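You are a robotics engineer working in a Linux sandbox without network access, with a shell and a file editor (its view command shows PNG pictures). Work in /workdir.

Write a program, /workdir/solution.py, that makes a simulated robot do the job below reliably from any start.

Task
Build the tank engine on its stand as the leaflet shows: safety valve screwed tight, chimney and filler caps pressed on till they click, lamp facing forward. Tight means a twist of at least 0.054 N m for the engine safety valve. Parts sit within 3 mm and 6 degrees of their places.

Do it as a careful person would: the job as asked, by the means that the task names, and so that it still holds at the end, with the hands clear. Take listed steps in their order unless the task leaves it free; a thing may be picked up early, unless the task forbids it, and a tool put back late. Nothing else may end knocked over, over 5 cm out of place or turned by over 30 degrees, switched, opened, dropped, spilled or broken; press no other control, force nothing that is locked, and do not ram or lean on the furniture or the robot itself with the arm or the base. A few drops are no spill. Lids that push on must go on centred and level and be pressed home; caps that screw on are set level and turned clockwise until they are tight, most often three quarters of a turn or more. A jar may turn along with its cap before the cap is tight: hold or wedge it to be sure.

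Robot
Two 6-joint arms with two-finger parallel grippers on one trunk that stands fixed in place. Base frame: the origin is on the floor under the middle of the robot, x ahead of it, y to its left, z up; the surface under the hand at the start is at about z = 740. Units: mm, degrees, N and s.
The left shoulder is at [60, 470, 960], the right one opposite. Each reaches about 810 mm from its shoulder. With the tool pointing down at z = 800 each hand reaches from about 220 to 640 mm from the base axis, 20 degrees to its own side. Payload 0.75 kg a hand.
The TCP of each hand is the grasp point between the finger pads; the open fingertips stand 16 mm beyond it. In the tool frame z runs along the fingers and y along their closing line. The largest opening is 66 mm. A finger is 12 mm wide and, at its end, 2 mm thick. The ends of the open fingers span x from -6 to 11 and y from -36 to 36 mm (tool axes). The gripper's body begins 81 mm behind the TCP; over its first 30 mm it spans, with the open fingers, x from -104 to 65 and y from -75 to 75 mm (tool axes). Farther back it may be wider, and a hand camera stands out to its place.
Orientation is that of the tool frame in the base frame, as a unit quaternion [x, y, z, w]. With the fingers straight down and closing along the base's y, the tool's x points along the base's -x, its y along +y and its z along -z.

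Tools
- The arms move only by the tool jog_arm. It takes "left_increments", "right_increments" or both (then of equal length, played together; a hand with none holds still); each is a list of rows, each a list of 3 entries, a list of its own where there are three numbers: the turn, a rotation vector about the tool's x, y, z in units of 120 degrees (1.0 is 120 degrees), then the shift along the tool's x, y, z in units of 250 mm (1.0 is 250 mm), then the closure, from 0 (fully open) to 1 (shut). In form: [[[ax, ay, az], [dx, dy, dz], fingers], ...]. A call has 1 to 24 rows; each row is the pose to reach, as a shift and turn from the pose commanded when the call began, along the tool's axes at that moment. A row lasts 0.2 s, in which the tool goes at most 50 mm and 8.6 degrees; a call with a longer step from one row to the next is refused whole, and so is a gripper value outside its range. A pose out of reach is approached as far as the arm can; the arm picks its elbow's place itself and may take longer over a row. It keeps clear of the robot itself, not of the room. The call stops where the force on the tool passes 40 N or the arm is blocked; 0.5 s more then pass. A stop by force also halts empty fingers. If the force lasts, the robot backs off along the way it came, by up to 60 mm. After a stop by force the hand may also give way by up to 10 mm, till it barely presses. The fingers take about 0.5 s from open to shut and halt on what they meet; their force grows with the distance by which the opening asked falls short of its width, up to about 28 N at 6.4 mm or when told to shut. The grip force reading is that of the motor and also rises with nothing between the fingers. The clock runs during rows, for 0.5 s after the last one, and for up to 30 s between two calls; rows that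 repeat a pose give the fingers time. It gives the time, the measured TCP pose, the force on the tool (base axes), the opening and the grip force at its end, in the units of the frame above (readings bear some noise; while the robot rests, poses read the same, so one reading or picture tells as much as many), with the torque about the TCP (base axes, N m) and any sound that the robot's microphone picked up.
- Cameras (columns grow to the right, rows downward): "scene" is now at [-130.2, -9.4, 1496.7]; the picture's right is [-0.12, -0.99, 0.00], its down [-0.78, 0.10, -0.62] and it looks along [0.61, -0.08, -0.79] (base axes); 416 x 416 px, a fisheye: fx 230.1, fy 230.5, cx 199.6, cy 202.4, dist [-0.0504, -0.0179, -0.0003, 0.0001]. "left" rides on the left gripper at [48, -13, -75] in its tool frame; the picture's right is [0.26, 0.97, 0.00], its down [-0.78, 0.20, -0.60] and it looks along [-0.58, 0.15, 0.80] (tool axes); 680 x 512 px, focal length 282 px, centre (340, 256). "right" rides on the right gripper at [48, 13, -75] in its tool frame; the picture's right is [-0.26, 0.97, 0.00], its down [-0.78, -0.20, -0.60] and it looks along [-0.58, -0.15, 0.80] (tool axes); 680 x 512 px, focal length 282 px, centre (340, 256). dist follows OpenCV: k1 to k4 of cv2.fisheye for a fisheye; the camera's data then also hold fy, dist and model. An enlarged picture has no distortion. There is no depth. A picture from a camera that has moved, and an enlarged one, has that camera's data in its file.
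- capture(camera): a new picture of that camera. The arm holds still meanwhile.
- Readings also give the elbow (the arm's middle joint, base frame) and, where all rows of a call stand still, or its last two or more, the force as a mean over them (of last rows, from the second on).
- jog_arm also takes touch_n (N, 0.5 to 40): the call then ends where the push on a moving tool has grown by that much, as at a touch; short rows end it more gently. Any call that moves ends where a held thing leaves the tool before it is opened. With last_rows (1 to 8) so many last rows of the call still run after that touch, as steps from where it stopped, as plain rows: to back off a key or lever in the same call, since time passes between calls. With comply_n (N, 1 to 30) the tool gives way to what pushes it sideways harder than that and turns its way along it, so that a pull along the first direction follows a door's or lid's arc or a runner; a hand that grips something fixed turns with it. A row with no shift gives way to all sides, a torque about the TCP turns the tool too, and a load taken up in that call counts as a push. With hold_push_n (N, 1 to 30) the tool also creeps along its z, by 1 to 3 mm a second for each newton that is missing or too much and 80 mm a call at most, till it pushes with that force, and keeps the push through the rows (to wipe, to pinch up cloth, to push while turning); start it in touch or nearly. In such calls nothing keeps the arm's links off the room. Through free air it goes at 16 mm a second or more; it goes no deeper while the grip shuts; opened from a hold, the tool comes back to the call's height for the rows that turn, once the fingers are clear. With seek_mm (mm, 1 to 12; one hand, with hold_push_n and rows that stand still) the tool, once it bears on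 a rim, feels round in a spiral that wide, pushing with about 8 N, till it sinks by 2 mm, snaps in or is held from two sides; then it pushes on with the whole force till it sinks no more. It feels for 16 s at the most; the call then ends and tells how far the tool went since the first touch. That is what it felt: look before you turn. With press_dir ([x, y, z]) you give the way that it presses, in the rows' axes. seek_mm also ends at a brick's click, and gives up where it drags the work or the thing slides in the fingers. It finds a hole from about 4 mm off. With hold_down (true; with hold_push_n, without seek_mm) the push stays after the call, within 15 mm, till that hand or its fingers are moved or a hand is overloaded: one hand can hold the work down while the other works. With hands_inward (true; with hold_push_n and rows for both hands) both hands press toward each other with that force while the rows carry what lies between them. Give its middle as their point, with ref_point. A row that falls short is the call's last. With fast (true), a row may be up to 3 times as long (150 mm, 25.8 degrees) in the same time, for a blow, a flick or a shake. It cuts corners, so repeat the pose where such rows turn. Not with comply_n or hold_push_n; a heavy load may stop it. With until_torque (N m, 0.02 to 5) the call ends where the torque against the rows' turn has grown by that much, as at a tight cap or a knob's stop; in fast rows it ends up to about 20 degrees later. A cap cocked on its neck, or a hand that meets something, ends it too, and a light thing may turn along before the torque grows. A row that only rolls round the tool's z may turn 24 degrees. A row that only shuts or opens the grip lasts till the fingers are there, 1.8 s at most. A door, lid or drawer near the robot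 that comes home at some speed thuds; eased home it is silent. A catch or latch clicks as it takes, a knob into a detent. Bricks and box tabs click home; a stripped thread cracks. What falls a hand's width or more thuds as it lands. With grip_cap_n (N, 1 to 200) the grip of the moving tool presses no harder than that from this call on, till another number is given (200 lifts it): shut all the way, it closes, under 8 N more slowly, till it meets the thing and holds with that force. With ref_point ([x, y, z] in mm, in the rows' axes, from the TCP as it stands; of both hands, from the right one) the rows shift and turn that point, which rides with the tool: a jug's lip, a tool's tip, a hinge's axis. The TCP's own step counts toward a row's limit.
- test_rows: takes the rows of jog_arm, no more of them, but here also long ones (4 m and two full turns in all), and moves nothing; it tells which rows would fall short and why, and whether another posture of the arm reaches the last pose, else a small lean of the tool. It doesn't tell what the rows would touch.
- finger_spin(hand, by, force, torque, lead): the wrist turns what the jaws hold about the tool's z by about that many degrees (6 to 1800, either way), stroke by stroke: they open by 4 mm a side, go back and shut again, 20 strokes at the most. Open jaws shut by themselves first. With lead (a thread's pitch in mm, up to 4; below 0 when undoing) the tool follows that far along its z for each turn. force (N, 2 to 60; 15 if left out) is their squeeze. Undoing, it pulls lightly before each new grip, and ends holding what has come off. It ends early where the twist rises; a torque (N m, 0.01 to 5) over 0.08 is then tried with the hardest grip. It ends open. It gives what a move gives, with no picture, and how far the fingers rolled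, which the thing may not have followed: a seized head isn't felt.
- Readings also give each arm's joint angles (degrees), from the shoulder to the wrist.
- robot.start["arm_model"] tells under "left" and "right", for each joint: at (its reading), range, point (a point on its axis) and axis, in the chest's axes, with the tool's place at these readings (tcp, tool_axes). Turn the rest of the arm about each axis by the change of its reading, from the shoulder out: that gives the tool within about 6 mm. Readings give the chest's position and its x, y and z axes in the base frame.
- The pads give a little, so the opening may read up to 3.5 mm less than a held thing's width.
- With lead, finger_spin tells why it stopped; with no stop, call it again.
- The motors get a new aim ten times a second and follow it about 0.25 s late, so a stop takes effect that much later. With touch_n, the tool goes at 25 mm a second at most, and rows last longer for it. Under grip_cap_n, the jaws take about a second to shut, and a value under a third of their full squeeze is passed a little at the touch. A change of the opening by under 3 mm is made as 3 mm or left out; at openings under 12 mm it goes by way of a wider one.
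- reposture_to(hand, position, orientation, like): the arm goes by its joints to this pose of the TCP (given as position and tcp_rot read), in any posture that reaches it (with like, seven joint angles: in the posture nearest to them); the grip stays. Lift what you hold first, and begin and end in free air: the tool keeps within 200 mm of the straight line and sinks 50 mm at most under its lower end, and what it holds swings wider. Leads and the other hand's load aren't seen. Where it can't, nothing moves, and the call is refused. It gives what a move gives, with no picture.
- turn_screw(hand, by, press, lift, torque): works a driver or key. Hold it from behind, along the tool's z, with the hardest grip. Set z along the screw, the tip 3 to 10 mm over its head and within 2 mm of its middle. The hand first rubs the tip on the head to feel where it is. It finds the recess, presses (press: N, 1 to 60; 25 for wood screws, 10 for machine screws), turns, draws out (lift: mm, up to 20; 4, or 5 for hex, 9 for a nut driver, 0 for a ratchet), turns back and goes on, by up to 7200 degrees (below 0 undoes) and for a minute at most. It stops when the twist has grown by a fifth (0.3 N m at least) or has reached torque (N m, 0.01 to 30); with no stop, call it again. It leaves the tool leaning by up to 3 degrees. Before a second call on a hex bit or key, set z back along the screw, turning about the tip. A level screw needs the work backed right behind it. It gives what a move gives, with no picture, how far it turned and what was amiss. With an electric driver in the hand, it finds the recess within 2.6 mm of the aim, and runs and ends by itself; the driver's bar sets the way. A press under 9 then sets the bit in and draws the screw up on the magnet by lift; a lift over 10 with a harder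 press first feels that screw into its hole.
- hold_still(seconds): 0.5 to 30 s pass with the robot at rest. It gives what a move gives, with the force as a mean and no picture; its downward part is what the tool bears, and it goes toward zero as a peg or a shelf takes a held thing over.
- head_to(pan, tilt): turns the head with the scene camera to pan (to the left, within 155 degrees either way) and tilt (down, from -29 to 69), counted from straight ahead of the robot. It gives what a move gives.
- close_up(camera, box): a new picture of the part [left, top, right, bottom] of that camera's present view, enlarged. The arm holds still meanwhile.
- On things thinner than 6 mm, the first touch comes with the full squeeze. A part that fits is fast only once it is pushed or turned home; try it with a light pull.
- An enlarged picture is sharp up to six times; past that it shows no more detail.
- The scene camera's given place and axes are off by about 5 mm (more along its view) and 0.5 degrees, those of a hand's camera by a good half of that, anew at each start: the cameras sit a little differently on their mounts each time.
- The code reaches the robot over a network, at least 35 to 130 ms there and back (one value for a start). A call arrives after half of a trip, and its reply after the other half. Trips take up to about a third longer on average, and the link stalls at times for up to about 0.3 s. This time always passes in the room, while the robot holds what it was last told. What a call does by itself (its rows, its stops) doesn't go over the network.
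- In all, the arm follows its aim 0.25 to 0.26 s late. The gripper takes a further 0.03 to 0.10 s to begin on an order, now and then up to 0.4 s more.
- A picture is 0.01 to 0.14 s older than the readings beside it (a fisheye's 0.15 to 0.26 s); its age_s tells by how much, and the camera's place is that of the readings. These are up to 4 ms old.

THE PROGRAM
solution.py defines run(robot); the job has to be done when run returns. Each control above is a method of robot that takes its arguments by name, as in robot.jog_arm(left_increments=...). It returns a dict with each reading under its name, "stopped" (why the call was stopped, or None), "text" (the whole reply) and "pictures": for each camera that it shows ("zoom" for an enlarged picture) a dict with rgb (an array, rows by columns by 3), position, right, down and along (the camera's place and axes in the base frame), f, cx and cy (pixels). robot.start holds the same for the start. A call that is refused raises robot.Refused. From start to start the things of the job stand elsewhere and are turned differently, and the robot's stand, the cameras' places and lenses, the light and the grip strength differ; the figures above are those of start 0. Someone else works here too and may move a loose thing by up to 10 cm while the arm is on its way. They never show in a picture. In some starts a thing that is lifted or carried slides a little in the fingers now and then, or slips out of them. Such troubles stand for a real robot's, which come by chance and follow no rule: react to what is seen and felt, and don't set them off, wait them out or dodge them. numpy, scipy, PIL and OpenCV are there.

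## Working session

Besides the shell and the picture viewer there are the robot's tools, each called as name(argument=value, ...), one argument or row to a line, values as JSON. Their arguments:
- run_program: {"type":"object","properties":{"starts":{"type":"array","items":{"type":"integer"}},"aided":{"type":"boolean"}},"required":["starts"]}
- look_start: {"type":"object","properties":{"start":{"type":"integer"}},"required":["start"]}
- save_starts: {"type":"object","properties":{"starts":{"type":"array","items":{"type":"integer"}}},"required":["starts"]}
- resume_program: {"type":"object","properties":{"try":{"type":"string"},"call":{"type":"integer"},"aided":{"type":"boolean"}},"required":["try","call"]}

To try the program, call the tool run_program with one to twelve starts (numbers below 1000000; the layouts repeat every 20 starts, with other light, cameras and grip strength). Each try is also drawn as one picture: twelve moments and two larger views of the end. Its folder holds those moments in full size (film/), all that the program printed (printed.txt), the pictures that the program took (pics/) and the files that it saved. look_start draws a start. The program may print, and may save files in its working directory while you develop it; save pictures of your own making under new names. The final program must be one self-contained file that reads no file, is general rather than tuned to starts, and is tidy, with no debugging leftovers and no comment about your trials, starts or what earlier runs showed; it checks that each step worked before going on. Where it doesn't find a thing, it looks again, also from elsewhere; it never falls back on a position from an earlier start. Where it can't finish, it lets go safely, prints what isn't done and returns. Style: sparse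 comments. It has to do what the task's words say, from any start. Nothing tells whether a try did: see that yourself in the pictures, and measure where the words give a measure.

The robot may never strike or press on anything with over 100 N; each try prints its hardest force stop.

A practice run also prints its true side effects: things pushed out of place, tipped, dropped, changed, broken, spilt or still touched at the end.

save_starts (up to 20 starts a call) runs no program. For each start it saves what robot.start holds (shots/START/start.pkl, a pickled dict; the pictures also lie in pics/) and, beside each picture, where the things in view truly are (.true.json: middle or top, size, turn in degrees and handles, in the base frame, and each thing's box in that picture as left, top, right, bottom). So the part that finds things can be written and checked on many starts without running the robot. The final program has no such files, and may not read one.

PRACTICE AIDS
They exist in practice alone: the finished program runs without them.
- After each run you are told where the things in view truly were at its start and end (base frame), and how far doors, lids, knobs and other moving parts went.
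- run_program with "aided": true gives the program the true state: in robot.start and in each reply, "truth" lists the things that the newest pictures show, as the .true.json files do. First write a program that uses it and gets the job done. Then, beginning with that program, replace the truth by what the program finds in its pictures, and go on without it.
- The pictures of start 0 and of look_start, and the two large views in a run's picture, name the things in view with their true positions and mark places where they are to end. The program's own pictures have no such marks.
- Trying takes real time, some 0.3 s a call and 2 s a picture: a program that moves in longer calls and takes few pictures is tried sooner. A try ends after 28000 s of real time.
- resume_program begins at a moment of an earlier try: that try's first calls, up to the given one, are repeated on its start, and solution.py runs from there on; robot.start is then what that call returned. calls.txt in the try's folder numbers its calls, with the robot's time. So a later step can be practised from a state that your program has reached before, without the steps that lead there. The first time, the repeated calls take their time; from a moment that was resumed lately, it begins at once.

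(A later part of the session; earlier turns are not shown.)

```bash
cd /workdir; cat src/h_plan.py
```

```text
from g_scene import *


# ---------------------------------------------------------------- ways to hold a part

TIP = np.array([2.8, 0, 17.0])
Grasps = namedtuple("Grasps", "tool width cost")
# Where on the pad a part is met: aside of its middle line and behind its tip, and a cost.
BITES = ((0, 5.5, 0), (0, 3, 0.6), (3, 3, 1.6), (-3, 3, 1.6))
PLAIN = ("wheelset", "chassis", "toolbox", "sand dome", "steam dome", "bunker", "gas tank", "cab")


def level_axis(degrees):
    return about("z", degrees)[:, 1]


def rolled_axis(degrees):
    return about("x", degrees)[:, 1]


def pinches(kind):
    """Where a part can be pinched: the middle, the closing line, the width there and a cost."""
    X, Y, Z = np.eye(3)
    turns, rolls = range(0, 180, 15), (0, -12, 12, -24, 24, -36, 36, -48, 48)
    return {
        "wheelset": [((0, 0, 0), X, 7, 0)],
        "chassis": [((3, s * 31, -3.5), Y, 30, 0) for s in SIDES],
        "toolbox": [((0, 0, 9), Y, 15.5, 0), ((0, 0, 9), X, 30.5, 0.3), ((0, 0, 9), Z, 17.6, 1)],
        "tank": [((x, 0, 19), Y, 21, abs(x) / 25) for x in (-42, -28, -14, 0, 14, 28, 42)]
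                + [((40, 0, 32.5), level_axis(a), 7.7, 8) for a in (45, 90, 135)] + [((0, 0, 14.5), Z, 29, 2)],
        "lamp": [((0, 0, 13), level_axis(a), 14, 0) for a in range(-45, 46, 15)] + [((0, 0, 12.5), Z, 25, 2)]
                + [((0.7, 0, 13), level_axis(a), 16, 1.5) for a in range(60, 121, 15)] + [((0, 0, 3.5), level_axis(a), 14, 2) for a in turns],
        "smokebox": [((0, 0, 36), rolled_axis(a), 48, abs(a) / 30) for a in rolls]
                    + [((2, y, z), X, 39.5, 1) for y, z in ((0, 51), (11, 36), (-11, 36))]
                    + [((0, 0, 65.5), level_axis(a), 9.6, 3) for a in turns],
        "boiler": [((x, 0, 36), rolled_axis(a), 42, abs(x) / 20 + abs(a) / 30) for x in (-35, -5, 8, 36) for a in rolls]
                  + [((3, 0, 62), level_axis(a), 13, 3) for a in turns] + [((-33, 0, 61.5), level_axis(a), 16, 5) for a in turns]
                  + [((3, 0, 41), Z, 52, 3)],
        "valve": [((0, 0, 14), Y, 16, 0), ((0, 0, 18), Y, 16, 0.3), ((0, 0, 8.5), Z, 30.6, 2)],
        "sand dome": [((0, 0, 9), Y, 20.8, 0)],
        "steam dome": [((0, 0, 11), Y, 24.9, 0)],
        "bunker": [((0, y, 25), X, 18.5, abs(y) / 25) for y in (-16, 0, 16)] + [((0, 0, 22), Y, 60, 1.5)],
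        "gas tank": [((0, 0, z), Y, 25.5, abs(z - 26) / 25) for z in (18, 26, 33)],
        "cab": [((0, y, z), X, 45, abs(y) / 25) for y, z in ((0, 74), (0, 58), (-9, 74), (9, 74), (-30, 45), (30, 45))]
               + [((x, s * 42.75, 79), Y, 2.5, 4) for x in (-9, 0, 9) for s in SIDES]
               + [((s * 21.25, 0, 77), X, 2.5, 3) for s in SIDES],
        "roof": [((0, 0, 20), X, 17.8, 0), ((0, 0, 20), Y, 17.8, 0.3)] + [((0, y, 10), X, 53, 1 + abs(y) / 25) for y in (-20, 0, 20)],
        "cap": [((0, 0, 6.5), Y, 15, 0), ((0, 0, 8.5), Y, 15, 0.6), ((0, 0, 10.3), Y, 15, 1.5), ((0, 0, 6.1), Z, 12.3, 2)],
        "chimney": [((0, 0, z), Y, 15.5, abs(z - 26) / 20) for z in (16, 24, 31)] + [((0, 0, 44), Y, 21.6, 2), ((0, 0, 24), Z, 48, 3)],
    }[kind]


@cache
def grasps(kind):
    """Poses of the tool in a part's frame at which the pads, and nothing else, meet the part."""
    part, found = Body(kind, SHAPES[kind], np.eye(4)), []
    for middle, axis, width, cost in pinches(kind):
        x = unit(np.cross(axis, UP if abs(axis[2]) < 0.9 else [1, 0, 0]))
        flips = [axis] if kind in ROUND and not axis[2] else [axis, -axis]
        leans = np.arange(-180, 180, 7.5)
        if kind == "wheelset" or kind in ROUND and axis[2]:
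            leans = leans[np.abs(leans) < (16 if kind == "wheelset" else 6)]
        for y in flips:
            z = rot(np.multiply.outer(leans, axis)) @ np.cross(x, -axis)
            R = np.stack([np.cross(y, z), np.broadcast_to(y, z.shape), z], -1)
            for aside, bite, toll in BITES[:4 if kind == "cap" else 1 if kind in PLAIN else 2]:
                T = frame(R, middle - R @ (TIP + [aside, 0, -bite]))
                T = T[hand_gaps(T, width + 2.4, [part], 3.0) > -0.6] if width < 63 else T
                T = T[pad_gaps(T, width, part) > -0.7]
                found += [(pose, width, cost + toll) for pose in T]
    return Grasps(*map(np.array, zip(*found)))


def pad_gaps(T, width, part):
    points = hand_points(T, width)[:, HAND_POINTS[:, 2] > -12]
    return gaps(points, np.zeros(points.shape[1]), [part], 3.0)


# ---------------------------------------------------------------- plans to bring a part to its place

Leg = namedtuple("Leg", "cost arm grasp width spare source target final")
PICK_SPARE, DROP_SPARE, REGRASP = 11, 4, 4
HAVENS = np.array([(340, 0), (400, 130), (400, -130), (420, 330), (420, -330), (560, 260), (560, -260)])
CELL = 4


def strain(arm, T, rise, weight=0, slack=0):
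    """How awkward tool poses are for an arm, also when raised; infinite where it can't take them."""
    cost = (angle(T[..., :3, 2], -UP) / 45) ** 2 + (angle(T[..., :3, :3] @ arm.camera.local[:3, 2], -UP) / 70) ** 2
    for q, spare in ((arm.joints(T), slack), (arm.joints(shift(0, 0, rise) @ T), slack + 5)):
        room = np.minimum(q - Q_LOW, Q_HIGH - q)
        cost = cost + np.maximum(1 - room / [5, 10, 26 + 30 * weight, 15, 12, 10], 0) ** 2 @ [1, 1, 1.5, 1, 1, 1]
        cost = np.where((room + np.multiply.outer(spare, [0.5, 0.1, 1, 0.5, 0.3, 0.5])).min(-1) > 0, cost, np.inf)
    wrist = (T[..., :3, 3] - WRIST * T[..., :3, 2] - SHOULDER[arm.hand])[..., :2]
    return np.where(norm(wrist) > 200, cost, np.inf)


def crowding(gap):
    cost = 0.5 * np.maximum(1 - gap / 12, 0) + 3 * np.maximum(1 - gap / 4, 0) ** 2 + 8 * np.maximum(0.5 - gap, 0)
    return np.where(gap > -1.2, cost, np.inf)


def cheapest(options):
    """Of some tuples of arrays that begin with a cost for each arm and grasp, the entries of least cost."""
    columns = [np.array(column) for column in zip(*options)]
    best = (columns[0].argmin(0), *np.indices(columns[0].shape[1:]))
    return [column[best] for column in columns]


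def stances(kind):
    """Poses, on a top at height 0, in which a part may be put down on its way."""
    turns, heights = rests(SHAPES[kind])
    if kind == "wheelset":
        return [shift(0, 0, 21)]
    poses = [] if kind == "valve" else [shift(0, 0, -SHAPES[kind].low[2])]
    ups = turns[np.argmin(np.abs(turns[:, 2, 2])), 2:] if kind in ROUND else np.vstack([np.eye(3)[:2], -np.eye(3)[:2]])
    for up in () if kind in ("chassis", "roof") else ups:
        k = np.argmax(turns[:, 2] @ up)
        if angle(turns[k, 2], up) < 16:
            poses.append(frame(turns[k], heights[k] * UP - turns[k] @ SHAPES[kind].middle))
    return poses


def floor_plan(scene, obstacles):
    """Cells of the board and the table, with their distance from any thing and from any edge."""
    low, size = np.array([-620, -200]), (110, 310)
    taken, edges = np.zeros(size, np.uint8), np.ones(size, np.uint8)

    def outline(corners):
        return cv2.convexHull(np.int32(np.round((corners[:, :2] - low) / CELL)))

    for body in obstacles:
        corners = apply(inv(scene.bench.T) @ body.T, body.shape.corners)
        if body.kind in ("table", "board"):
            cv2.polylines(edges, [outline(corners)], True, 0)
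        else:
            for piece in np.split(corners, body.shape.first_corner[1:]):
                cv2.fillConvexPoly(taken, outline(piece), 1)
    x, y = np.meshgrid(low[0] + CELL * np.arange(size[1]), low[1] + CELL * np.arange(size[0]))
    level = np.where((np.abs(x) < 380) & (np.abs(y - 45) < 155), 0, -9)
    return np.stack([x, y, level], -1), [CELL * cv2.distanceTransform(free, cv2.DIST_L2, 5) for free in (1 - taken, edges)]


class Planner:
    """Finds the cheapest chain of picks and put-downs, by either arm, that ends at a part's seat.

    Ghosts are the parts that will be on the engine by the time this one is due."""

    def __init__(self, scene, part, seat, rise, ghosts=(), ignored=()):
        self.scene, self.part, self.seat, self.rise = scene, part, seat, rise
        self.twins, self.weight = symmetries(part.kind, 48), WEIGHTS.get(part.kind, 0)
        self.obstacles, self.ghosts = scene.obstacles(part, *ignored), list(ghosts)
        self.holder = next((arm for arm in scene.arms if arm.load is part), None)
        self.grasps = grasps(part.kind)
        if self.holder:
            held = inv(part.local)[None], [self.holder.width], [np.inf]
            self.grasps = Grasps(*map(np.concatenate, zip(self.grasps, held)))

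    def holds(self, pose, spare, rise, obstacles, wanted=True, sweep=0):
        """For each arm and grasp: the least cost of it on the part at a pose, and the twin of that pose that gives it.

        With a sweep, so many twins to either side count too. The grasp that a hand has now is judged leniently."""
        tool, width, toll = self.grasps
        poses = pose @ self.twins
        T = poses[None] @ tool[:, None]
        steep = (T[..., 2, 2] < -0.25) & np.reshape(wanted, (-1, 1))
        cost = np.full((2,) + steep.shape, np.inf)
        for k, arm in enumerate(self.scene.arms):
            cost[k, steep] = strain(arm, T[steep], rise, self.weight, 3 * np.isinf(toll)[np.nonzero(steep)[0]])
        able = np.isfinite(cost).any(0)
        g = np.nonzero(able)[0]
        cost[:, able] += crowding(hand_gaps(T[able], np.minimum(width + spare, OPEN)[g], obstacles, 12.0) + np.isinf(toll)[g])
        cost = np.max([np.roll(cost, step, 2) for step in range(-sweep, sweep + 1)], 0)
        return cost.min(2), poses[cost.argmin(2)]

    def picks(self, obstacles, shunned=()):
        """For each arm and grasp: the least cost of picking the part up, the pose that it's taken for, and the spare opening.

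        Where no good grasp is in reach, the pads may twist a light part into one."""
        part, found = self.part, []
        tries = [(0, PICK_SPARE, 0), (0, 5, 1.5)] + [(s * a, PICK_SPARE + a / 3, 2 + a / 8) for a in (12, 24, 36) for s in SIDES]
        for twist, spare, toll in tries[:2 if part.kind == "chassis" or not self.scene.grounds(part) else None]:
            if found and min(cost.min() for cost, *_ in found) < toll + 2.5:
                break
            cost, poses = self.holds(turned(part.T, about("z", twist), part.middle), spare, 15, obstacles)
            k, g = np.nonzero(np.isfinite(cost))
            T = poses[k, g] @ self.grasps.tool[g]
            if twist:
                cost[k, g] += crowding(hand_gaps(T, np.minimum(self.grasps.width[g] + spare, OPEN), [part], 4.0))
            for arm, failed in shunned:
                cost[k, g] += 5 * (k == self.scene.arms.index(arm)) * (np.sum(T[:, :3, :3] * failed[:3, :3], (1, 2)) > 2.9)
            found.append((cost + toll + self.grasps.cost, poses, np.full(cost.shape, spare)))
        return cheapest(found)

    def drops(self, seat, obstacles):
        """For each arm and grasp: the least cost of bringing the part to its seat, and the pose that it has there.

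        The valve needs room for a stroke. A cap may be let go of higher up, or aslant, on its neck."""
        tries = [(np.eye(4), 0, 0)]
        if self.part.kind == "valve":
            tries = [(np.eye(4), 6, 0), (np.eye(4), 4, 1.5), (np.eye(4), 2, 5)]
        if self.part.kind == "cap":
            tries += [(frame(about("x", a), 2.5 * UP), 0, 1.5 + a ** 2 / 36) for a in (0, 6, -6, 12, -12)]
        found = []
        for change, sweep, toll in tries:
            cost, poses = self.holds(seat @ change, 10 if sweep else DROP_SPARE, self.rise, obstacles, sweep=sweep)
            found.append((cost + toll, poses))
        return cheapest(found)

    def in_place(self):
        """How to take hold of the part again where it stands in its socket, or None."""
        cost, poses = self.drops(self.part.T, self.obstacles)
        k, g = np.unravel_index((cost + self.grasps.cost).argmin(), cost.shape)
        leg = Leg(cost[k, g], self.scene.arms[k], self.grasps.tool[g], self.grasps.width[g], 10, poses[k, g], poses[k, g], True)
        return leg if np.isfinite(leg.cost) else None

    def blocker(self):
        """A loose part that makes this one much harder to pick up, or None."""
        loose = [other for other in self.scene.loose if other is not self.part]
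        crowded = self.picks(self.obstacles)[0].min()
        if crowded > 9:
            cost, poses, spares = self.picks([body for body in self.obstacles if body not in loose])
            k, g = np.unravel_index(cost.argmin(), cost.shape)
            if cost[k, g] < crowded - 7:
                T, opening = (poses[k, g] @ self.grasps.tool[g])[None], min(self.grasps.width[g] + spares[k, g], OPEN)
                return min(loose, key=lambda other: hand_gaps(T, opening, [other])[0])
        return None

    def stages(self):
        """Poses for putting the part down, with the cost of each arm and grasp there, heeding only the top below."""
        scene, (tool, width, _) = self.scene, self.grasps
        floor = Body("board", SHAPES["board"], np.eye(4))
        cells, (room, inland) = floor_plan(scene, self.obstacles + self.ghosts)
        places = apply(scene.bench.T, cells)
        remote = norm(places[None, ..., :2] - HAVENS[:, None, None])
        for stance in stances(self.part.kind):
            upright = self.part.kind in ROUND and stance[2, 2] > 0.99
            local = (stance @ self.twins)[None] @ tool[:, None]
            cost = np.full(local.shape[:2], np.inf)
            steep = local[..., 2, 2] < -0.5
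            cost[steep] = crowding(hand_gaps(local[steep], np.minimum(width + PICK_SPARE, OPEN)[np.nonzero(steep)[0]], [floor], 12.0))
            g, s = np.nonzero(np.isfinite(cost))
            for yaw in frame(about("z", np.arange(0, 1 if upright else 360, 20))) if len(g) else ():
                foot = np.round(apply(yaw @ stance, hull_corners(self.part.shape))[:, :2] / CELL).astype(np.int32)
                middle = np.abs(foot).max()
                kernel = cv2.fillConvexPoly(np.zeros((2 * middle + 1,) * 2, np.uint8), cv2.convexHull(foot + middle), 1)
                clear, level = (cv2.erode(x, kernel, borderValue=0) for x in (room, inland))
                worth = np.where((clear > 10) & (level > 6), np.minimum(clear, 55) + np.minimum(level, 20), -np.inf) - 0.25 * remote
                for k in {np.argmax(w) for w in worth if np.isfinite(w.max())}:
                    pose = scene.bench.T @ shift(cells.reshape(-1, 3)[k]) @ yaw
                    costs = np.full((2, len(tool)), np.inf, np.float32)
                    for row, arm in zip(costs, scene.arms):
                        np.minimum.at(row, g, strain(arm, pose @ local[g, s], 15, self.weight) + cost[g, s])
                    yield pose @ stance, costs + np.float32(max(1 - clear.ravel()[k] / 40, 0))

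    def first_leg(self, shunned=(), early=False):
        """What to do next with the part, or None; early, it only goes to where it can be fetched from later."""
        scene, grasp, later = self.scene, self.grasps, self.obstacles + self.ghosts
        if self.holder:
            first = np.full((2, len(grasp.tool)), np.inf)
            first[scene.arms.index(self.holder), -1] = 0
            sources, spares = np.broadcast_to(self.part.T, first.shape + (4, 4)), np.full(first.shape, PICK_SPARE)
        else:
            first, sources, spares = self.picks(self.obstacles, shunned)

        def leg(entry, targets, rest, final):
            k, g = np.unravel_index((first + entry).argmin(), first.shape)
            return Leg(first[k, g] + entry[k, g] + rest, scene.arms[k], grasp.tool[g], grasp.width[g], spares[k, g],
                       sources[k, g], targets[k, g], final)

        last, targets = self.drops(self.seat, later)
        best = leg(last, targets, np.inf if early else 0, True)
        stages = list(self.stages()) if best.cost > (25 if self.holder else 10) and np.isfinite(first).any() else []
        costs, checked = np.float32([cost for _, cost in stages]), {}
        for _ in range(25 if stages else 0):
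            onward = last
            for _ in range(3):
                rest = (costs + np.float32(grasp.cost + onward)).min((1, 2)) + REGRASP
                onward = np.minimum(last, (costs + rest[:, None, None]).min(0))
            total = (np.float32(first) + costs).min((1, 2)) + rest
            i = total.argmin()
            if not total[i] < best.cost:
                break
            if i in checked:
                best = leg(costs[i], checked[i], rest[i], False)
                break
            costs[i], checked[i] = self.holds(stages[i][0], PICK_SPARE, 15, later, np.isfinite(costs[i]).any(0))
        return best if np.isfinite(best.cost) else None
```

```bash
cd /workdir; cat src/i_build.py
```

```text
from h_plan import *


# ---------------------------------------------------------------- building

# A seat: the kind of part, what it goes on and where, and the drops that lead there, each (forward, from, to) of that place.
Seat = namedtuple("Seat", "kind on place drops")
PINS = [(0, 11, 0.4)]
SEATS = {
    "front wheelset": Seat("wheelset", "stand", (45, 0, 35), [(0, 10, 0.3)]),
    "rear wheelset": Seat("wheelset", "stand", (-45, 0, 35), [(0, 10, 0.3)]),
    "chassis": Seat("chassis", "stand", (2, 0, 61), [(0, 34, 0.5)]),
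    "toolbox": Seat("toolbox", "chassis", (83, 36, 0), PINS),
    "right tank": Seat("tank", "chassis", (0.5, -34.5, 0), PINS),
    "left tank": Seat("tank", "chassis", (0.5, 34.5, 0), PINS),
    "lamp": Seat("lamp", "chassis", (111, 0, 0), PINS),
    "smokebox": Seat("smokebox", "chassis", (79, 0, 0), PINS),
    "boiler": Seat("boiler", "chassis", (3, 0, 0), [(-2.5, 50, 39), *PINS]),
    "safety valve": Seat("valve", "boiler", (-33, 0, 65.5), [(0, 10.5, 3.5)]),
    "sand dome": Seat("sand dome", "boiler", (37, 0, 58), [(0, 13, 0.7)]),
    "steam dome": Seat("steam dome", "boiler", (3, 0, 58), [(0, 13, 0.7)]),
    "bunker": Seat("bunker", "chassis", (-110.5, 0, 0), PINS),
    "gas tank": Seat("gas tank", "chassis", (-77.5, 0, 0), PINS),
    "cab": Seat("cab", "chassis", (-77.5, 0, 0), [(-1.8, 62, 51), (0.4, 41.5, 31), *PINS]),
    "roof": Seat("roof", "cab", (0, 0, 77.8), [(0, 10, 0.4)]),
    "right filler cap": Seat("cap", "right tank", (40, 0, 29), [(0, 11, 3)]),
    "left filler cap": Seat("cap", "left tank", (40, 0, 29), [(0, 11, 3)]),
    "chimney": Seat("chimney", "smokebox", (0, 0, 61), [(0, 14, 4)]),
}
FASTENED = ("valve", "cap", "chimney")
HOVER, PITCH, VALVE_GRIP = 42, 1.5, 14
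TROUBLES = (Setback, ValueError, IndexError, ZeroDivisionError)


class Builder:
    def __init__(self, robot):
        self.scene, self.fitted = Scene(robot), {}
        self.shunned, self.misses, self.presses = [], 0, 0
        self.taken_at = self.held_width = None

    def seat_pose(self, name):
        seat = SEATS[name]
        if name == "chassis" and {"front wheelset", "rear wheelset"} <= set(self.fitted):
            front, rear = (self.fitted[end + " wheelset"].local[:3, 3] for end in ("front", "rear"))
            return self.scene.bench.T @ frame(swing([1, 0, 0], (front - rear) * [1, 1, 0]),
                                              (front + rear) / 2 * [1, 1, 0] + seat.place)
        below = self.fitted[seat.on].T if seat.on in self.fitted else self.seat_pose(seat.on)
        return below @ shift(seat.place)

    def planner(self, part, name=None, ignored=()):
        """A planner for a part's way to a seat, by default the next one of its kind."""
        free = [other for other in SEATS if other not in self.fitted]
        name = name or next(other for other in free if SEATS[other].kind == part.kind)
        ghosts = [Body(SEATS[n].kind, SHAPES[SEATS[n].kind], self.seat_pose(n)) for n in free[:free.index(name)]]
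        drops = SEATS[name].drops
        return Planner(self.scene, part, self.seat_pose(name) @ shift(0, 0, drops[-1][2]), drops[0][1] + 5, ghosts, ignored)

    def socket_of(self, part):
        """The seat in which a part stands that is screwed or pressed on, and so must not be lifted; or None."""
        for name, seat in SEATS.items():
            if seat.kind == part.kind and seat.kind in FASTENED and seat.on in self.fitted and name not in self.fitted:
                T = inv(self.seat_pose(name)) @ part.T
                if norm(T[:2, 3]) < 3 and abs(T[2, 3]) < seat.drops[-1][2] + 3.3 and T[2, 2] > 0.95:
                    return name
        return None

    # ---- taking hold and letting go

    def way_out(self, arm, T):
        """The freest straight way for the empty hand from a pose."""
        sideways = unit(UP - T[:3, 1] * T[2, 1])
        ways = np.vstack([sideways, unit(between(sideways, -T[:3, 2], 4))])
        poses = arm.within_reach(frame(p=ways[:, None] * np.linspace(3, HOVER, 8)[:, None]) @ T)
        room = hand_gaps(poses.reshape(-1, 4, 4), arm.opening, self.scene.obstacles(), 8.0).reshape(len(ways), -1)
        return ways[np.argmax(room.min(1) + room.mean(1) + 0.3 * np.arange(len(ways)) / len(ways))]

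    def take(self, part, leg, force=200):
        """Takes hold of a part as a leg has it; False if the part turns out to lie otherwise."""
        scene, arm = self.scene, leg.arm
        arm.opening, assumed = min(leg.width + leg.spare, OPEN), part.T
        grasp = leg.source @ leg.grasp
        way = self.way_out(arm, grasp)
        self.shunned.append((arm, grasp))
        scene.travel(arm, shift(HOVER * way) @ grasp)
        if not scene.confirm(arm, scene.look(arm), part):
            raise Setback(f"the {part.kind} isn't where it was")
        if doubtful(part) or not alike(part.kind, part.T, assumed, 4, 5):
            self.shunned.pop()
            return False
        grasp = part.T @ inv(assumed) @ grasp
        arm.settle(shift(5.5 * way) @ grasp, -way, PAD[None], 0.9)
        arm.creep(grasp, PAD, -way)
        slack = inv(arm.tool.T) @ grasp
        arm.grip(0, grip_cap_n=force)
        if abs(arm.width + 0.8 - leg.width) > min(4, 0.6 * leg.width):
            arm.grip(leg.width + leg.spare)
            arm.move(shift(HOVER * way) @ grasp, pace=15)
            raise Setback(f"the fingers missed the {part.kind}")
        self.shunned.pop()
        part.carrier, arm.load, self.taken_at, self.held_width = arm.tool, part, arm.tool.T, arm.width
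        part.local = shift(slack[0, 3], 0, slack[2, 3]) @ inv(leg.grasp)
        return True

    def check_load(self, arm):
        """Whether the held part still sits in the fingers as it did."""
        if arm.width < 0.4 * self.held_width:
            raise Setback(f"the {arm.load.kind} slipped out of the fingers")
        return self.scene.look_at_load(arm)

    def unload(self, arm):
        part, T = arm.load, arm.load.T
        part.carrier, part.local, arm.load = None, T, None

    def release(self, arm):
        """Opens as far as there is room and draws the hand away."""
        openings = np.minimum(self.held_width + np.arange(DROP_SPARE, 18, 2), OPEN)
        room = hand_gaps(np.array([arm.tool.T] * len(openings)), openings, self.scene.obstacles())
        self.unload(arm)
        arm.grip(openings[np.argmax(np.minimum(room + 1, (openings - self.held_width) / 2))])
        arm.move(shift(HOVER * self.way_out(arm, arm.tool.T)) @ arm.tool.T, pace=9)

    def put_down(self, arm, target, insist=False):
        part = arm.load
        self.scene.travel(arm, shift(0, 0, 22) @ target @ inv(part.local))
        if insist or self.check_load(arm):
            goal = nearest_twin(part.kind, target, part.T) @ inv(part.local)
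            arm.move(shift(0, 0, 5) @ goal, pace=8)
            arm.creep(goal, PAD, -UP)
            self.release(arm)
            self.misses = 0

    def put_back(self, arm):
        """Puts the held part down where it was taken from, however it sits in the fingers."""
        there = arm.load.at(self.taken_at @ arm.load.local)
        sunk = min(gap_below(there, [self.scene.bench, self.scene.table]), 0)
        self.put_down(arm, shift(0, 0, -sunk) @ there.T, insist=True)

    # ---- putting a part on the engine

    def insert(self, arm, name, target):
        """Lowers the held part into its seat, makes it fast and lets go; False if it is still in the hand."""
        part, drops = arm.load, SEATS[name].drops
        rest = inv(self.seat_pose(name) @ shift(0, 0, drops[-1][2])) @ target
        aside = RANDOM.normal(0, 0.7, 2) * (self.misses > 0)

        def tool_at(forward, up):
            return self.seat_pose(name) @ shift(forward + aside[0], aside[1], up) @ rest @ inv(part.local)

        self.scene.travel(arm, tool_at(drops[0][0], drops[0][1] + RUN))
        if not self.check_load(arm):
            return False
        span = 0 if part.kind in (*ROUND, "lamp") else np.minimum(0.6 * part.shape.high, 45) * [1, 1, 0]
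        feet = apply(part.local, np.array([[1], [-1]]) * span + UP * part.shape.low[2] * (part.kind != "wheelset"))
        arm.clicked = False
        for forward, high, low in drops:
            arm.settle(tool_at(forward, high), -UP, feet, 1 if forward else 0.5)
            if arm.creep(tool_at(forward, low), feet.mean(0), -UP) > (2 if part.kind in FASTENED else 3):
                arm.move(tool_at(forward, drops[0][1] + RUN), pace=8)
                self.misses += 1
                raise Setback(f"the {name} didn't go down")
        self.make_fast(arm, name, 1200)
        return True

    def make_fast(self, arm, name, degrees):
        """Screws or presses the held part on, where it is one that needs it, and lets go."""
        part = arm.load
        try:
            if part.kind == "valve":
                self.screw(arm, name, degrees)
            elif part.kind == "chimney" or part.kind == "cap" and self.may_press(arm, name):
                self.press(arm, name, part.local[:3, 3])
        finally:
            self.release(arm)

    def may_press(self, arm, name):
        """Whether a cap is held firmly and level, with room for the hand to follow it home."""
        cap, home = arm.load, nearest_twin("cap", self.seat_pose(name), arm.load.T)
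        firm = norm(cap.middle - apply(arm.tool.T, PAD)) < 3.2 and angle(cap.T[:3, 2], UP) < 4
        return firm and hand_gaps((home @ inv(cap.local))[None], arm.width + DROP_SPARE, self.scene.obstacles())[0] > 1.2

    def press(self, arm, name, point):
        """Presses a part home, a little toward the engine's middle line so as not to tip the engine."""
        aside = apply(inv(self.scene.bench.T), self.seat_pose(name)[:3, 3])[1]
        arm.press(unit(-UP - aside / 250 * self.scene.bench.T[:3, 1]), point)
        self.presses += 3 if arm.clicked else 1

    def poke(self, cap, name, count=2500):
        """Presses a cap home with the shut fingertips; returns the arm, or None if the cap turns out to lie otherwise."""
        scene, top = self.scene, shift(0, 0, cap.shape.high[2])
        R = rot(RANDOM.normal(0, 14, (count, 3)) * [1, 1, 0]) @ about("z", RANDOM.uniform(0, 360, count)) @ DOWN
        tips = TIP - np.clip(R[:, 2, :2] * 10, -1, 1) @ [[4, 0, 0], [0, 1, 0]]
        T = frame(R, (self.seat_pose(name) @ top)[:3, 3] - np.einsum("nij,nj->ni", R, tips))
        cost = np.array([strain(arm, T, 12) for arm in scene.arms]) + 5 * np.abs(R[:, 2, 0])
        able = np.isfinite(cost).any(0)
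        cost[:, able] += crowding(hand_gaps(T[able], 0, scene.obstacles(cap)) - 1)
        k, i = np.unravel_index(cost.argmin(), cost.shape)
        if not np.isfinite(cost[k, i]):
            raise Setback(f"no hand gets at the {name}")
        arm, assumed = scene.arms[k], self.seat_pose(name)
        arm.opening = 0
        scene.travel(arm, shift(0, 0, HOVER) @ T[i])
        if not scene.confirm(arm, scene.look(arm), cap) or self.socket_of(cap) != name:
            return None
        home = self.seat_pose(name) @ inv(assumed) @ T[i]
        arm.settle(shift(0, 0, 9) @ home, -UP, tips[i][None], 0.7)
        arm.clicked = False
        arm.creep(shift(0, 0, 2) @ home, tips[i], -UP)
        self.press(arm, name, tips[i])
        arm.move(shift(0, 0, HOVER) @ home, pace=9)
        return arm

    def screw(self, arm, name, degrees):
        """Turns the held valve clockwise, stroke by stroke, with a grip that slips once the valve is tight."""
        part, foot = arm.load, arm.load.T[:3, 3]
        height = np.clip(apply(inv(self.seat_pose(name)), foot)[2], 0, 5)
        poses = turned(turned(arm.tool.T, swing(part.T[:3, 2], UP), foot), about("z", np.arange(70, -61, -5)), foot)
        free = np.isfinite(strain(arm, poses, 0, slack=3)) & (hand_gaps(shift(0, 0, -height) @ poses, 26, self.scene.obstacles()) > 3)
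        first, last = 14 - np.argmin(np.r_[free[13::-1], False]), 14 + np.argmin(np.r_[free[15:], False])
        if last - first < 5:
            raise Setback("there is no room to turn the valve")
        begin, done, bias = 14, 0, np.zeros(3)
        arm.grip(0, grip_cap_n=VALVE_GRIP)
        for _ in range(45):
            end = min(last, begin + (degrees - done) // 5)
            arm.move(*shift(bias - 1.5 * UP) @ poses[begin:end + 1], pace=12)
            sunk = min(PITCH * (end - begin) / 72, height)
            done, height, poses, begin = done + 5 * (end - begin), height - sunk, shift(0, 0, -sunk) @ poses, first + 2
            if done >= degrees:
                break
            arm.grip(26)
            for back in (end, begin, begin):
                arm.move(*shift(bias) @ poses[first:back + 1][::-1], *shift(bias) @ poses[first + 1:begin + 1], pace=25)
                miss = arm.short_of(poses[begin], PAD)
                bias += 0.7 * miss
                if norm(miss * [1, 1, 0.5]) < 1.3:
                    break
            arm.grip(0)
            if abs(arm.width - self.held_width) > 3:
                raise Setback("the fingers missed the valve")

    def fasten(self, part, name):
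        """Works on a part that stands in its socket; True if it is fast and seated then."""
        if part.kind == "cap":
            arm = self.poke(part, name)
            return arm is not None and self.presses > 1 and self.seated(arm, part, name)
        leg = self.planner(part, name).in_place()
        if leg is None:
            raise Setback(f"no hand gets at the {name}")
        before, height = part.T, (inv(self.seat_pose(name)) @ part.T)[2, 3]
        if not self.take(part, leg, VALVE_GRIP if part.kind == "valve" else 200):
            return False
        leg.arm.clicked = False
        self.make_fast(leg.arm, name, 90 if height < 1 else 450 + 240 * int(height))
        part.T = nearest_twin(part.kind, part.T, before)
        if part.kind == "chimney":
            return self.presses > 1 and self.seated(leg.arm, part, name)
        # These strokes turn a loose valve's hexagon by half a face.
        return self.seated(leg.arm, part, name) and abs((heading(part.T) - heading(before) + 30) % 60 - 30) < 12

    def seated(self, arm, part, name):
        """Looks, from more than one side if need be, whether a part has come to rest in its seat."""
        scene, views, others = self.scene, [], self.scene.things(part)
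        part.sights, part.rivals = [], []
        for attempt in range(3):
            if attempt or part.kind in ("lamp", "valve"):
                arm = scene.peer(part, toward=-UP - scene.bench.T[:3, 0] if part.kind == "lamp" else None)
            view = scene.look(arm)
            seat = nearest_twin(part.kind, self.seat_pose(name), part.T)
            body = part.at(seat)
            views.append(arm.close_up(view, body))
            part.sights.append(body.middle - view.eye)
            fit(views, [body], {body: leeway(2, 3)}, others, (4, 2, 1), guesses=200)
            for span, step in {"lamp": [(180, 20), (12, 2)], "valve": [(30, 4)]}.get(part.kind, ()):
                spin(views, body, others, span, step)
            if evidence(views, body, others).match > 0.52:
                part.T = body.T
                home = alike(part.kind, body.T, seat, 1.5 if part.kind in FASTENED else 2.2, 3.8)
                if attempt or home and angle(part.sights[-1], -UP) > 15:
                    return home
            elif attempt:
                break
        scene.confirm(arm, view, part)
        return False

    def adopt(self, part, name):
        """Counts a seated part to the engine."""
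        seen = nearest_twin(part.kind, part.T, self.seat_pose(name))
        part.carrier, self.fitted[name] = self.fitted[SEATS[name].on], part
        part.T = seen if SEATS[name].on == "stand" else self.seat_pose(name)
        self.scene.loose.remove(part)
        self.scene.built.append(part)

    # ---- the order of things

    def shut_in(self, part, name):
        """Whether the engine will be in the way of a part by the time it is due."""
        if apply(inv(self.scene.bench.T), part.middle)[1] > -30:
            return False
        planner = self.planner(part, name, self.scene.loose)
        later = planner.picks(planner.obstacles + planner.ghosts)[0].min()
        return later > 7 and later > planner.picks(planner.obstacles)[0].min() + 2.5

    def deliver(self, arm, name, early):
        """Takes the held part a step on; True if it is fast and seated then."""
        part = arm.load
        due = part.kind == SEATS[name].kind
        leg = self.planner(part, name if due else None).first_leg(early=early or not due or self.misses > 1)
        if leg is None:
            self.shunned.append((arm, self.taken_at))
            self.put_back(arm)
        elif not leg.final:
            self.put_down(arm, leg.target)
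        elif self.insert(arm, name, leg.target) and (part.kind not in ("cap", "chimney") or self.presses > 1):
            return self.seated(arm, part, name) and part.kind != "valve"
        return False

    def fetch(self, parts, name, early):
        """Picks up the handiest of some parts, or first a neighbour that is in its way."""
        planners = [self.planner(part, name) for part in parts]
        plans = [(leg, planner.part) for planner in planners if (leg := planner.first_leg(self.shunned, early))]
        if not plans or min(leg.cost for leg, _ in plans) > 12:
            blockers = [planner.blocker() for planner in planners]
            others = [other for other in blockers if other and other not in parts] if all(blockers) else []
            plans = [(leg, other) for other in others if (leg := self.planner(other).first_leg(self.shunned, True))] or plans
        if not plans:
            for part in parts:
                part.rivals, part.sights = [(0, inv(part.T) @ T) for T in look_alikes(part)], part.sights[-1:]
            raise Setback(f"there is no way to bring the {name} to its place")
        leg, part = min(plans, key=lambda plan: plan[0].cost)
        if self.take(part, leg):
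            self.presses = 0
            leg.arm.move(shift(0, 0, 18) @ leg.arm.tool.T, pace=8)
            self.check_load(leg.arm)

    def advance(self, name, early):
        """Does the next thing for a seat; True once nothing is left to do."""
        scene, kind = self.scene, SEATS[name].kind
        holder = next((arm for arm in scene.arms if arm.load), None)
        if holder:
            part = holder.load
            done = self.deliver(holder, name, early)
        else:
            scene.survey([] if early else [kind])
            parts = [part for part in scene.loose if part.kind == kind and self.socket_of(part) in (None, name)]
            part = next((part for part in parts if self.socket_of(part)), None)
            parts = [part for part in parts if not early or self.shut_in(part, name)]
            if not parts and not early:
                raise Setback(f"the {name} isn't in sight")
            if part is None:
                if parts:
                    self.fetch(parts, name, early)
                return not parts
            done = self.fasten(part, name)
        if done:
            self.adopt(part, name)
        return done

    def recover(self):
        for arm in self.scene.arms:
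            with suppress(Setback):
                self.scene.steady(arm)
            if arm.load and arm.width < 0.4 * self.held_width:
                part = arm.load
                self.unload(arm)
                self.scene.forget(part)

    def bring(self, name, early=False):
        """Brings a part to its seat; early, it only fetches parts of that kind out from behind the stand."""
        self.shunned, self.misses, self.presses, setbacks = [], 0, 0, 0
        for _ in range(10 if early else 30):
            try:
                if self.advance(name, early):
                    return
            except TROUBLES as trouble:
                print(f"{name}: {trouble}")
                self.recover()
                setbacks += 1
                if setbacks > (2 if early else 6):
                    break
        self.empty_hands()

    def empty_hands(self):
        for arm in self.scene.arms:
            for let_go in (self.put_back, self.put_back, self.release):
                if arm.load:
                    with suppress(*TROUBLES):
                        let_go(arm)
                    self.recover()

    def build(self):
        scene = self.scene
        scene.find_parts(scene.find_fixtures(), 2)
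        self.fitted["stand"] = scene.bench
        for arm in scene.arms:
            scene.calibrate(arm)
        scene.survey(KIT)
        for name in list(SEATS)[:2:-1]:
            self.bring(name, early=True)
        for name in SEATS:
            if SEATS[name].on in self.fitted:
                self.bring(name)


def run(robot):
    builder = Builder(robot)
    try:
        builder.build()
    except TROUBLES as trouble:
        print(trouble)
    builder.empty_hands()
    for arm in builder.scene.arms:
        with suppress(*TROUBLES):
            builder.scene.park(arm)
    undone = [name for name in SEATS if name not in builder.fitted]
    print("Not done: " + ", ".join(undone) if undone else "The engine is built.")
```

```bash
cd /workdir; cat dev/hook.py; cat solution.py; cat dev/replay.py dev/show.py
```

```text
"""logging wrappers for development runs"""
import sys; sys.path.insert(0,'/workdir/dev')
from dv import *
import i_build, g_scene, f_arm, e_search, h_plan
from i_build import *
class Spy:
    def __init__(s,robot,n=0): s.r=robot; s.n=n; s.start=robot.start; s.Refused=robot.Refused; s.truth={}; s.t=0; s.texts=[]
    def __getattr__(s,name):
        f=getattr(s.r,name)
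        def call(**k):
            s.n+=1; r=f(**k); s.t=r.get('time_s',s.t); t=r.get('truth') or []
            s.seen=t['things'] if isinstance(t,dict) else t
            extra=[l for l in r['text'].split('\n') if l and not l.startswith(('left','right','time','chest','head','stops so','truth','pic','The pic'))]
            if extra and name not in('capture','close_up'): say('   !',name,str(extra)[:400])
            if name not in('capture','close_up'): s.texts.append((s.n,r['text']))
            return r
        return call
G={}
def say(*a):
    print('%d %.0fs'%(G['spy'].n,G['spy'].t),*[np.round(x,1).tolist() if isinstance(x,np.ndarray) else '%.2f'%x if isinstance(x,float) else x for x in a],file=G['f'],flush=True)
def wrap(cls,name,after,before=None):
    f=getattr(cls,name)
    def g(*a,**k):
        b=before(*a,**k) if before else None; r=f(*a,**k); after(r,b,*a,**k); return r
    setattr(cls,name,g)
def snap(tag,view,bodies,others):
    os.makedirs('o',exist_ok=True); im=draw(view,bodies,others,count=400)
    cv2.imwrite('o/%04d_%s.jpg'%(G['spy'].n,tag.replace(' ','')),im[:,:,::-1],[1,88])
def state(B):
    spy=B.scene.robot; holders=[B.scene]+B.scene.arms
    for h in holders: h.robot=None
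    keep=[(a.picture,a.reply) for a in B.scene.arms]
    for a in B.scene.arms: a.picture=None; a.reply={k:v for k,v in a.reply.items() if k!='pictures'}
    import io; buf=io.BytesIO(); P=pickle.Pickler(buf); ids={id(v):k for k,v in SHAPES.items()}
    P.persistent_id=lambda o: ids.get(id(o)); P.dump(B)
    for h in holders: h.robot=spy
    for a,(p,r) in zip(B.scene.arms,keep): a.picture,a.reply=p,r
    return buf.getvalue()
def restore(data,robot=None):
    import io; U=pickle.Unpickler(io.BytesIO(data) if isinstance(data,bytes) else open(data,'rb')); U.persistent_load=SHAPES.get; B=U.load()
    for h in [B.scene]+B.scene.arms: h.robot=robot
    return B
def keep(B,tag):
    os.makedirs('s',exist_ok=True); open('s/%04d_%s.pkl'%(G['spy'].n,tag.replace(' ','')),'wb').write(state(B))
def truth_of(part):
    X=[x for x in getattr(G['spy'],'seen',[]) if NAMES.get(x['name'])==part.kind]
    if not X: return ''
    x=min(X,key=lambda x:norm(part.middle-x['centre'])); return 'truth-me %s t%s y%s'%((x['centre']-part.middle).round(1).tolist(),x['tilt'],x['yaw'])
def install(robot,n=0,pics=True):
    import traceback
    spy=G['spy']=Spy(robot,n); G['f']=open('trace.txt','w') if pics else sys.stdout; i_build.print=lambda *a:say('>>>',*a)
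    if G.get('done'): return spy
    G['done']=1
    def rec(r,b,arm,*a,**k): G['view']=r
    wrap(Arm,'close_up',rec)
    def looked(r,b,S,arm,*a,**k):
        G['view']=r; d=offset(arm.tool,b)
        if norm(d[:3])>.8 or norm(d[3:])>.3: say('   look',arm.hand,d)
        elif norm(d)==0: say('   look',arm.hand,'NOT LOCATED')
        snap('look',r,[S.bench]+S.built+S.loose+arm.fingers,[]); keep(G['B'],'look')
    def exam(r,T,S,arm,view,part):
        v=G['view']; e=evidence([v],part,S.things(part))
        say('  exam',part.kind,r,'m %.2f sh %.2f'%e[1:],np.r_[part.middle-part.at(T).middle,misturn(part.kind,T,part.T)],'up %.2f'%part.T[2,2],'riv',[round(float(h)) for h,_ in part.rivals],truth_of(part)); snap('exam_'+part.kind,v,[part],S.things(part))
    def load(r,b,S,arm):
        part=arm.load; v=G['view']; e=evidence([v],part,S.things(part)); R=np.kron(np.eye(2),arm.tool.T[:3,:3].T)
        say('  load',part.kind,r,'m %.2f sh %.2f'%e[1:],R@offset(part,arm.tool.T@b),'w',arm.width,truth_of(part)); snap('load_'+part.kind,v,[part],S.things(part))
    def seated(r,b,B,arm,part,name):
        v=G['view']; e=evidence([v],part,B.scene.things(part)); d=inv(B.seat_pose(name))@nearest_twin(part.kind,part.T,B.seat_pose(name))
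        say('SEATED' if r else 'NOT SEATED',name,'m %.2f'%e.match,d[:3,3],rotvec(d[:3,:3]),'hd %.0f'%heading(part.T),'views',len(part.sights),truth_of(part),'cpu %.0f'%time.process_time(),'wall %.0f'%(time.time()-T0)); snap('seat_'+name,v,[part],B.scene.things(part))
    if pics:
        wrap(Scene,'look',looked,lambda S,arm,*a,**k:arm.tool.T)
        wrap(Scene,'confirm',exam,lambda S,arm,view,part:part.T); wrap(Scene,'look_at_load',load,lambda S,arm:arm.load.local)
        wrap(Builder,'seated',seated); wrap(Builder,'adopt',lambda r,b,B,part,name:(say('FITTED',name),keep(B,'after_'+name)))
        wrap(Scene,'find_parts',lambda r,b,S,v,*a,**k:(say('found',[p.kind for p in r],'missing',S.missing()),snap('parts',v,[S.bench]+S.loose,[]) if r else 0))
    def leg(r,b,P,*a,**k):
        say(' plan',P.part.kind,*(('none',) if r is None else (r.arm.hand,'cost',r.cost,'final' if r.final else 'stage %s'%r.target[:3,3].round(),'tilts %.0f %.0f'%(angle((r.source@r.grasp)[:3,2],-UP),angle((r.target@r.grasp)[:3,2],-UP)),'w',float(r.width))),'%.1fs'%(time.process_time()-b))
    wrap(Planner,'first_leg',leg,lambda *a,**k:time.process_time()); wrap(Planner,'in_place',leg,lambda *a,**k:time.process_time())
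    wrap(Arm,'follow',lambda r,b,arm,*a,**k:say('    follow',arm.load and arm.load.kind,(forward(arm.hand,arm.q)-forward(arm.hand,arm.intent))[:3,3],'q3 %.0f'%arm.q[2],'F %.0f'%norm(np.array(arm.reply[arm.hand+'_force']))))
    wrap(Arm,'settle',lambda r,b,arm,T,way,pts,*a,**k:say('   settle',arm.short_of(T,pts),'calls',G['spy'].n-b),lambda *a,**k:G['spy'].n)
    wrap(Arm,'creep',lambda r,b,arm,T,p,*a,**k:say('    creep',-arm.short_of(T,p),rotvec(arm.tool.T[:3,:3]@T[:3,:3].T),'F %.0f'%norm(np.array(arm.reply[arm.hand+'_force']))))
    wrap(Arm,'press',lambda r,b,arm,way,p:say('   press',arm.clicked,-arm.short_of(b[0],p),'calls',G['spy'].n-b[1]),lambda arm,*a:(arm.tool.T,G['spy'].n))
    wrap(Arm,'grip',lambda r,b,arm,o,**k:say('    grip',float(o),'w',arm.width,'f',arm.reply[arm.hand+'_grip_force'],(arm.tool.T-b)[:3,3]),lambda arm,*a,**k:arm.tool.T)
    adv=Builder.advance
    def advance(B,*a):
        try: return adv(B,*a)
        except Setback: raise
        except Exception: say('BUG',traceback.format_exc()[-700:]); raise RuntimeError('bug')
    Builder.advance=advance
    return spy
T0=time.time()
import sys; sys.path.insert(0,'/workdir/dev')
from hook import *
@experiment(3300)
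def run(robot):
    B=G['B']=Builder(install(robot)); LOG.append(G['spy'].texts); B.build()
    for arm in B.scene.arms: B.scene.park(arm)
    import resource; print('undone',[n for n in SEATS if n not in B.fitted],'cpu %.0f'%time.process_time(),'MB',resource.getrusage(0).ru_maxrss//1024)
from hook import *
import re
def rundir(r,s): return glob.glob('/workdir/runs/%03d_start%s'%(int(r),s))[0]
@cache
def picmap(d):
    F=sorted((f for f in glob.glob(d+'/pics/*.json') if not os.path.basename(f).startswith('000') and 'true' not in f),key=lambda f:int(os.path.basename(f).split('_')[0]))
    N=[int(l.split()[0]) for l in open(d+'/calls.txt') if 'capture' in l or 'close_up' in l]
    return dict(zip(N[::-1],F[::-1]))
def picture(d,n):
    f=picmap(d)[n]; p=json.load(open(f)); p['rgb']=cv2.imread(f[:-4]+'png')[:,:,::-1].copy(); p['name']=f.split('_')[-1][:-5]; return p
def looks(r,s):
    d=rundir(r,s)
    for f in sorted(glob.glob(d+'/s/*_look.pkl')):
        n=int(os.path.basename(f)[:4]); B=restore(f); p=picture(d,n); arm=B.scene.arms[HANDS.index(p['name'])]; arm.picture=p
        yield n,B,arm,view_of(p,arm.camera,arm.fingers)
def zoomed(d,n,arm):
    z=picture(d,n); c=Camera(frame((inv(pose_of(arm.picture))@pose_of(z))[:3,:3]),arm.camera); c.balance=arm.camera.balance; return view_of(z,c,arm.fingers)
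import sys,glob,cv2,numpy as np
run=glob.glob('/workdir/runs/%03d_start%s'%(int(sys.argv[1]),sys.argv[2]))[0]; ims=[]
for a in sys.argv[3:]:
    for f in sorted(glob.glob(run+'/o/%s*.jpg'%(a.zfill(4) if a.isdigit() else '*'+a))):
        im=cv2.imread(f); s=min(680/im.shape[1],512/im.shape[0]) if im.shape[1]<1500 else 1; im=cv2.resize(im,None,fx=s,fy=s,interpolation=cv2.INTER_AREA); cv2.putText(im,f.split('/')[-1][:-4],(4,16),0,.55,(0,255,255),2); ims.append(im)
h=max(i.shape[0] for i in ims); w=max(i.shape[1] for i in ims); ims=[np.pad(i,((0,h-i.shape[0]),(0,w-i.shape[1]),(0,0))) for i in ims]; c=1 if w>1500 else min(len(ims),2 if len(ims)==4 else 3)
while len(ims)%c: ims.append(ims[0]*0)
cv2.imwrite('/workdir/v/a.png',np.vstack([np.hstack(ims[i:i+c]) for i in range(0,len(ims),c)]))
```

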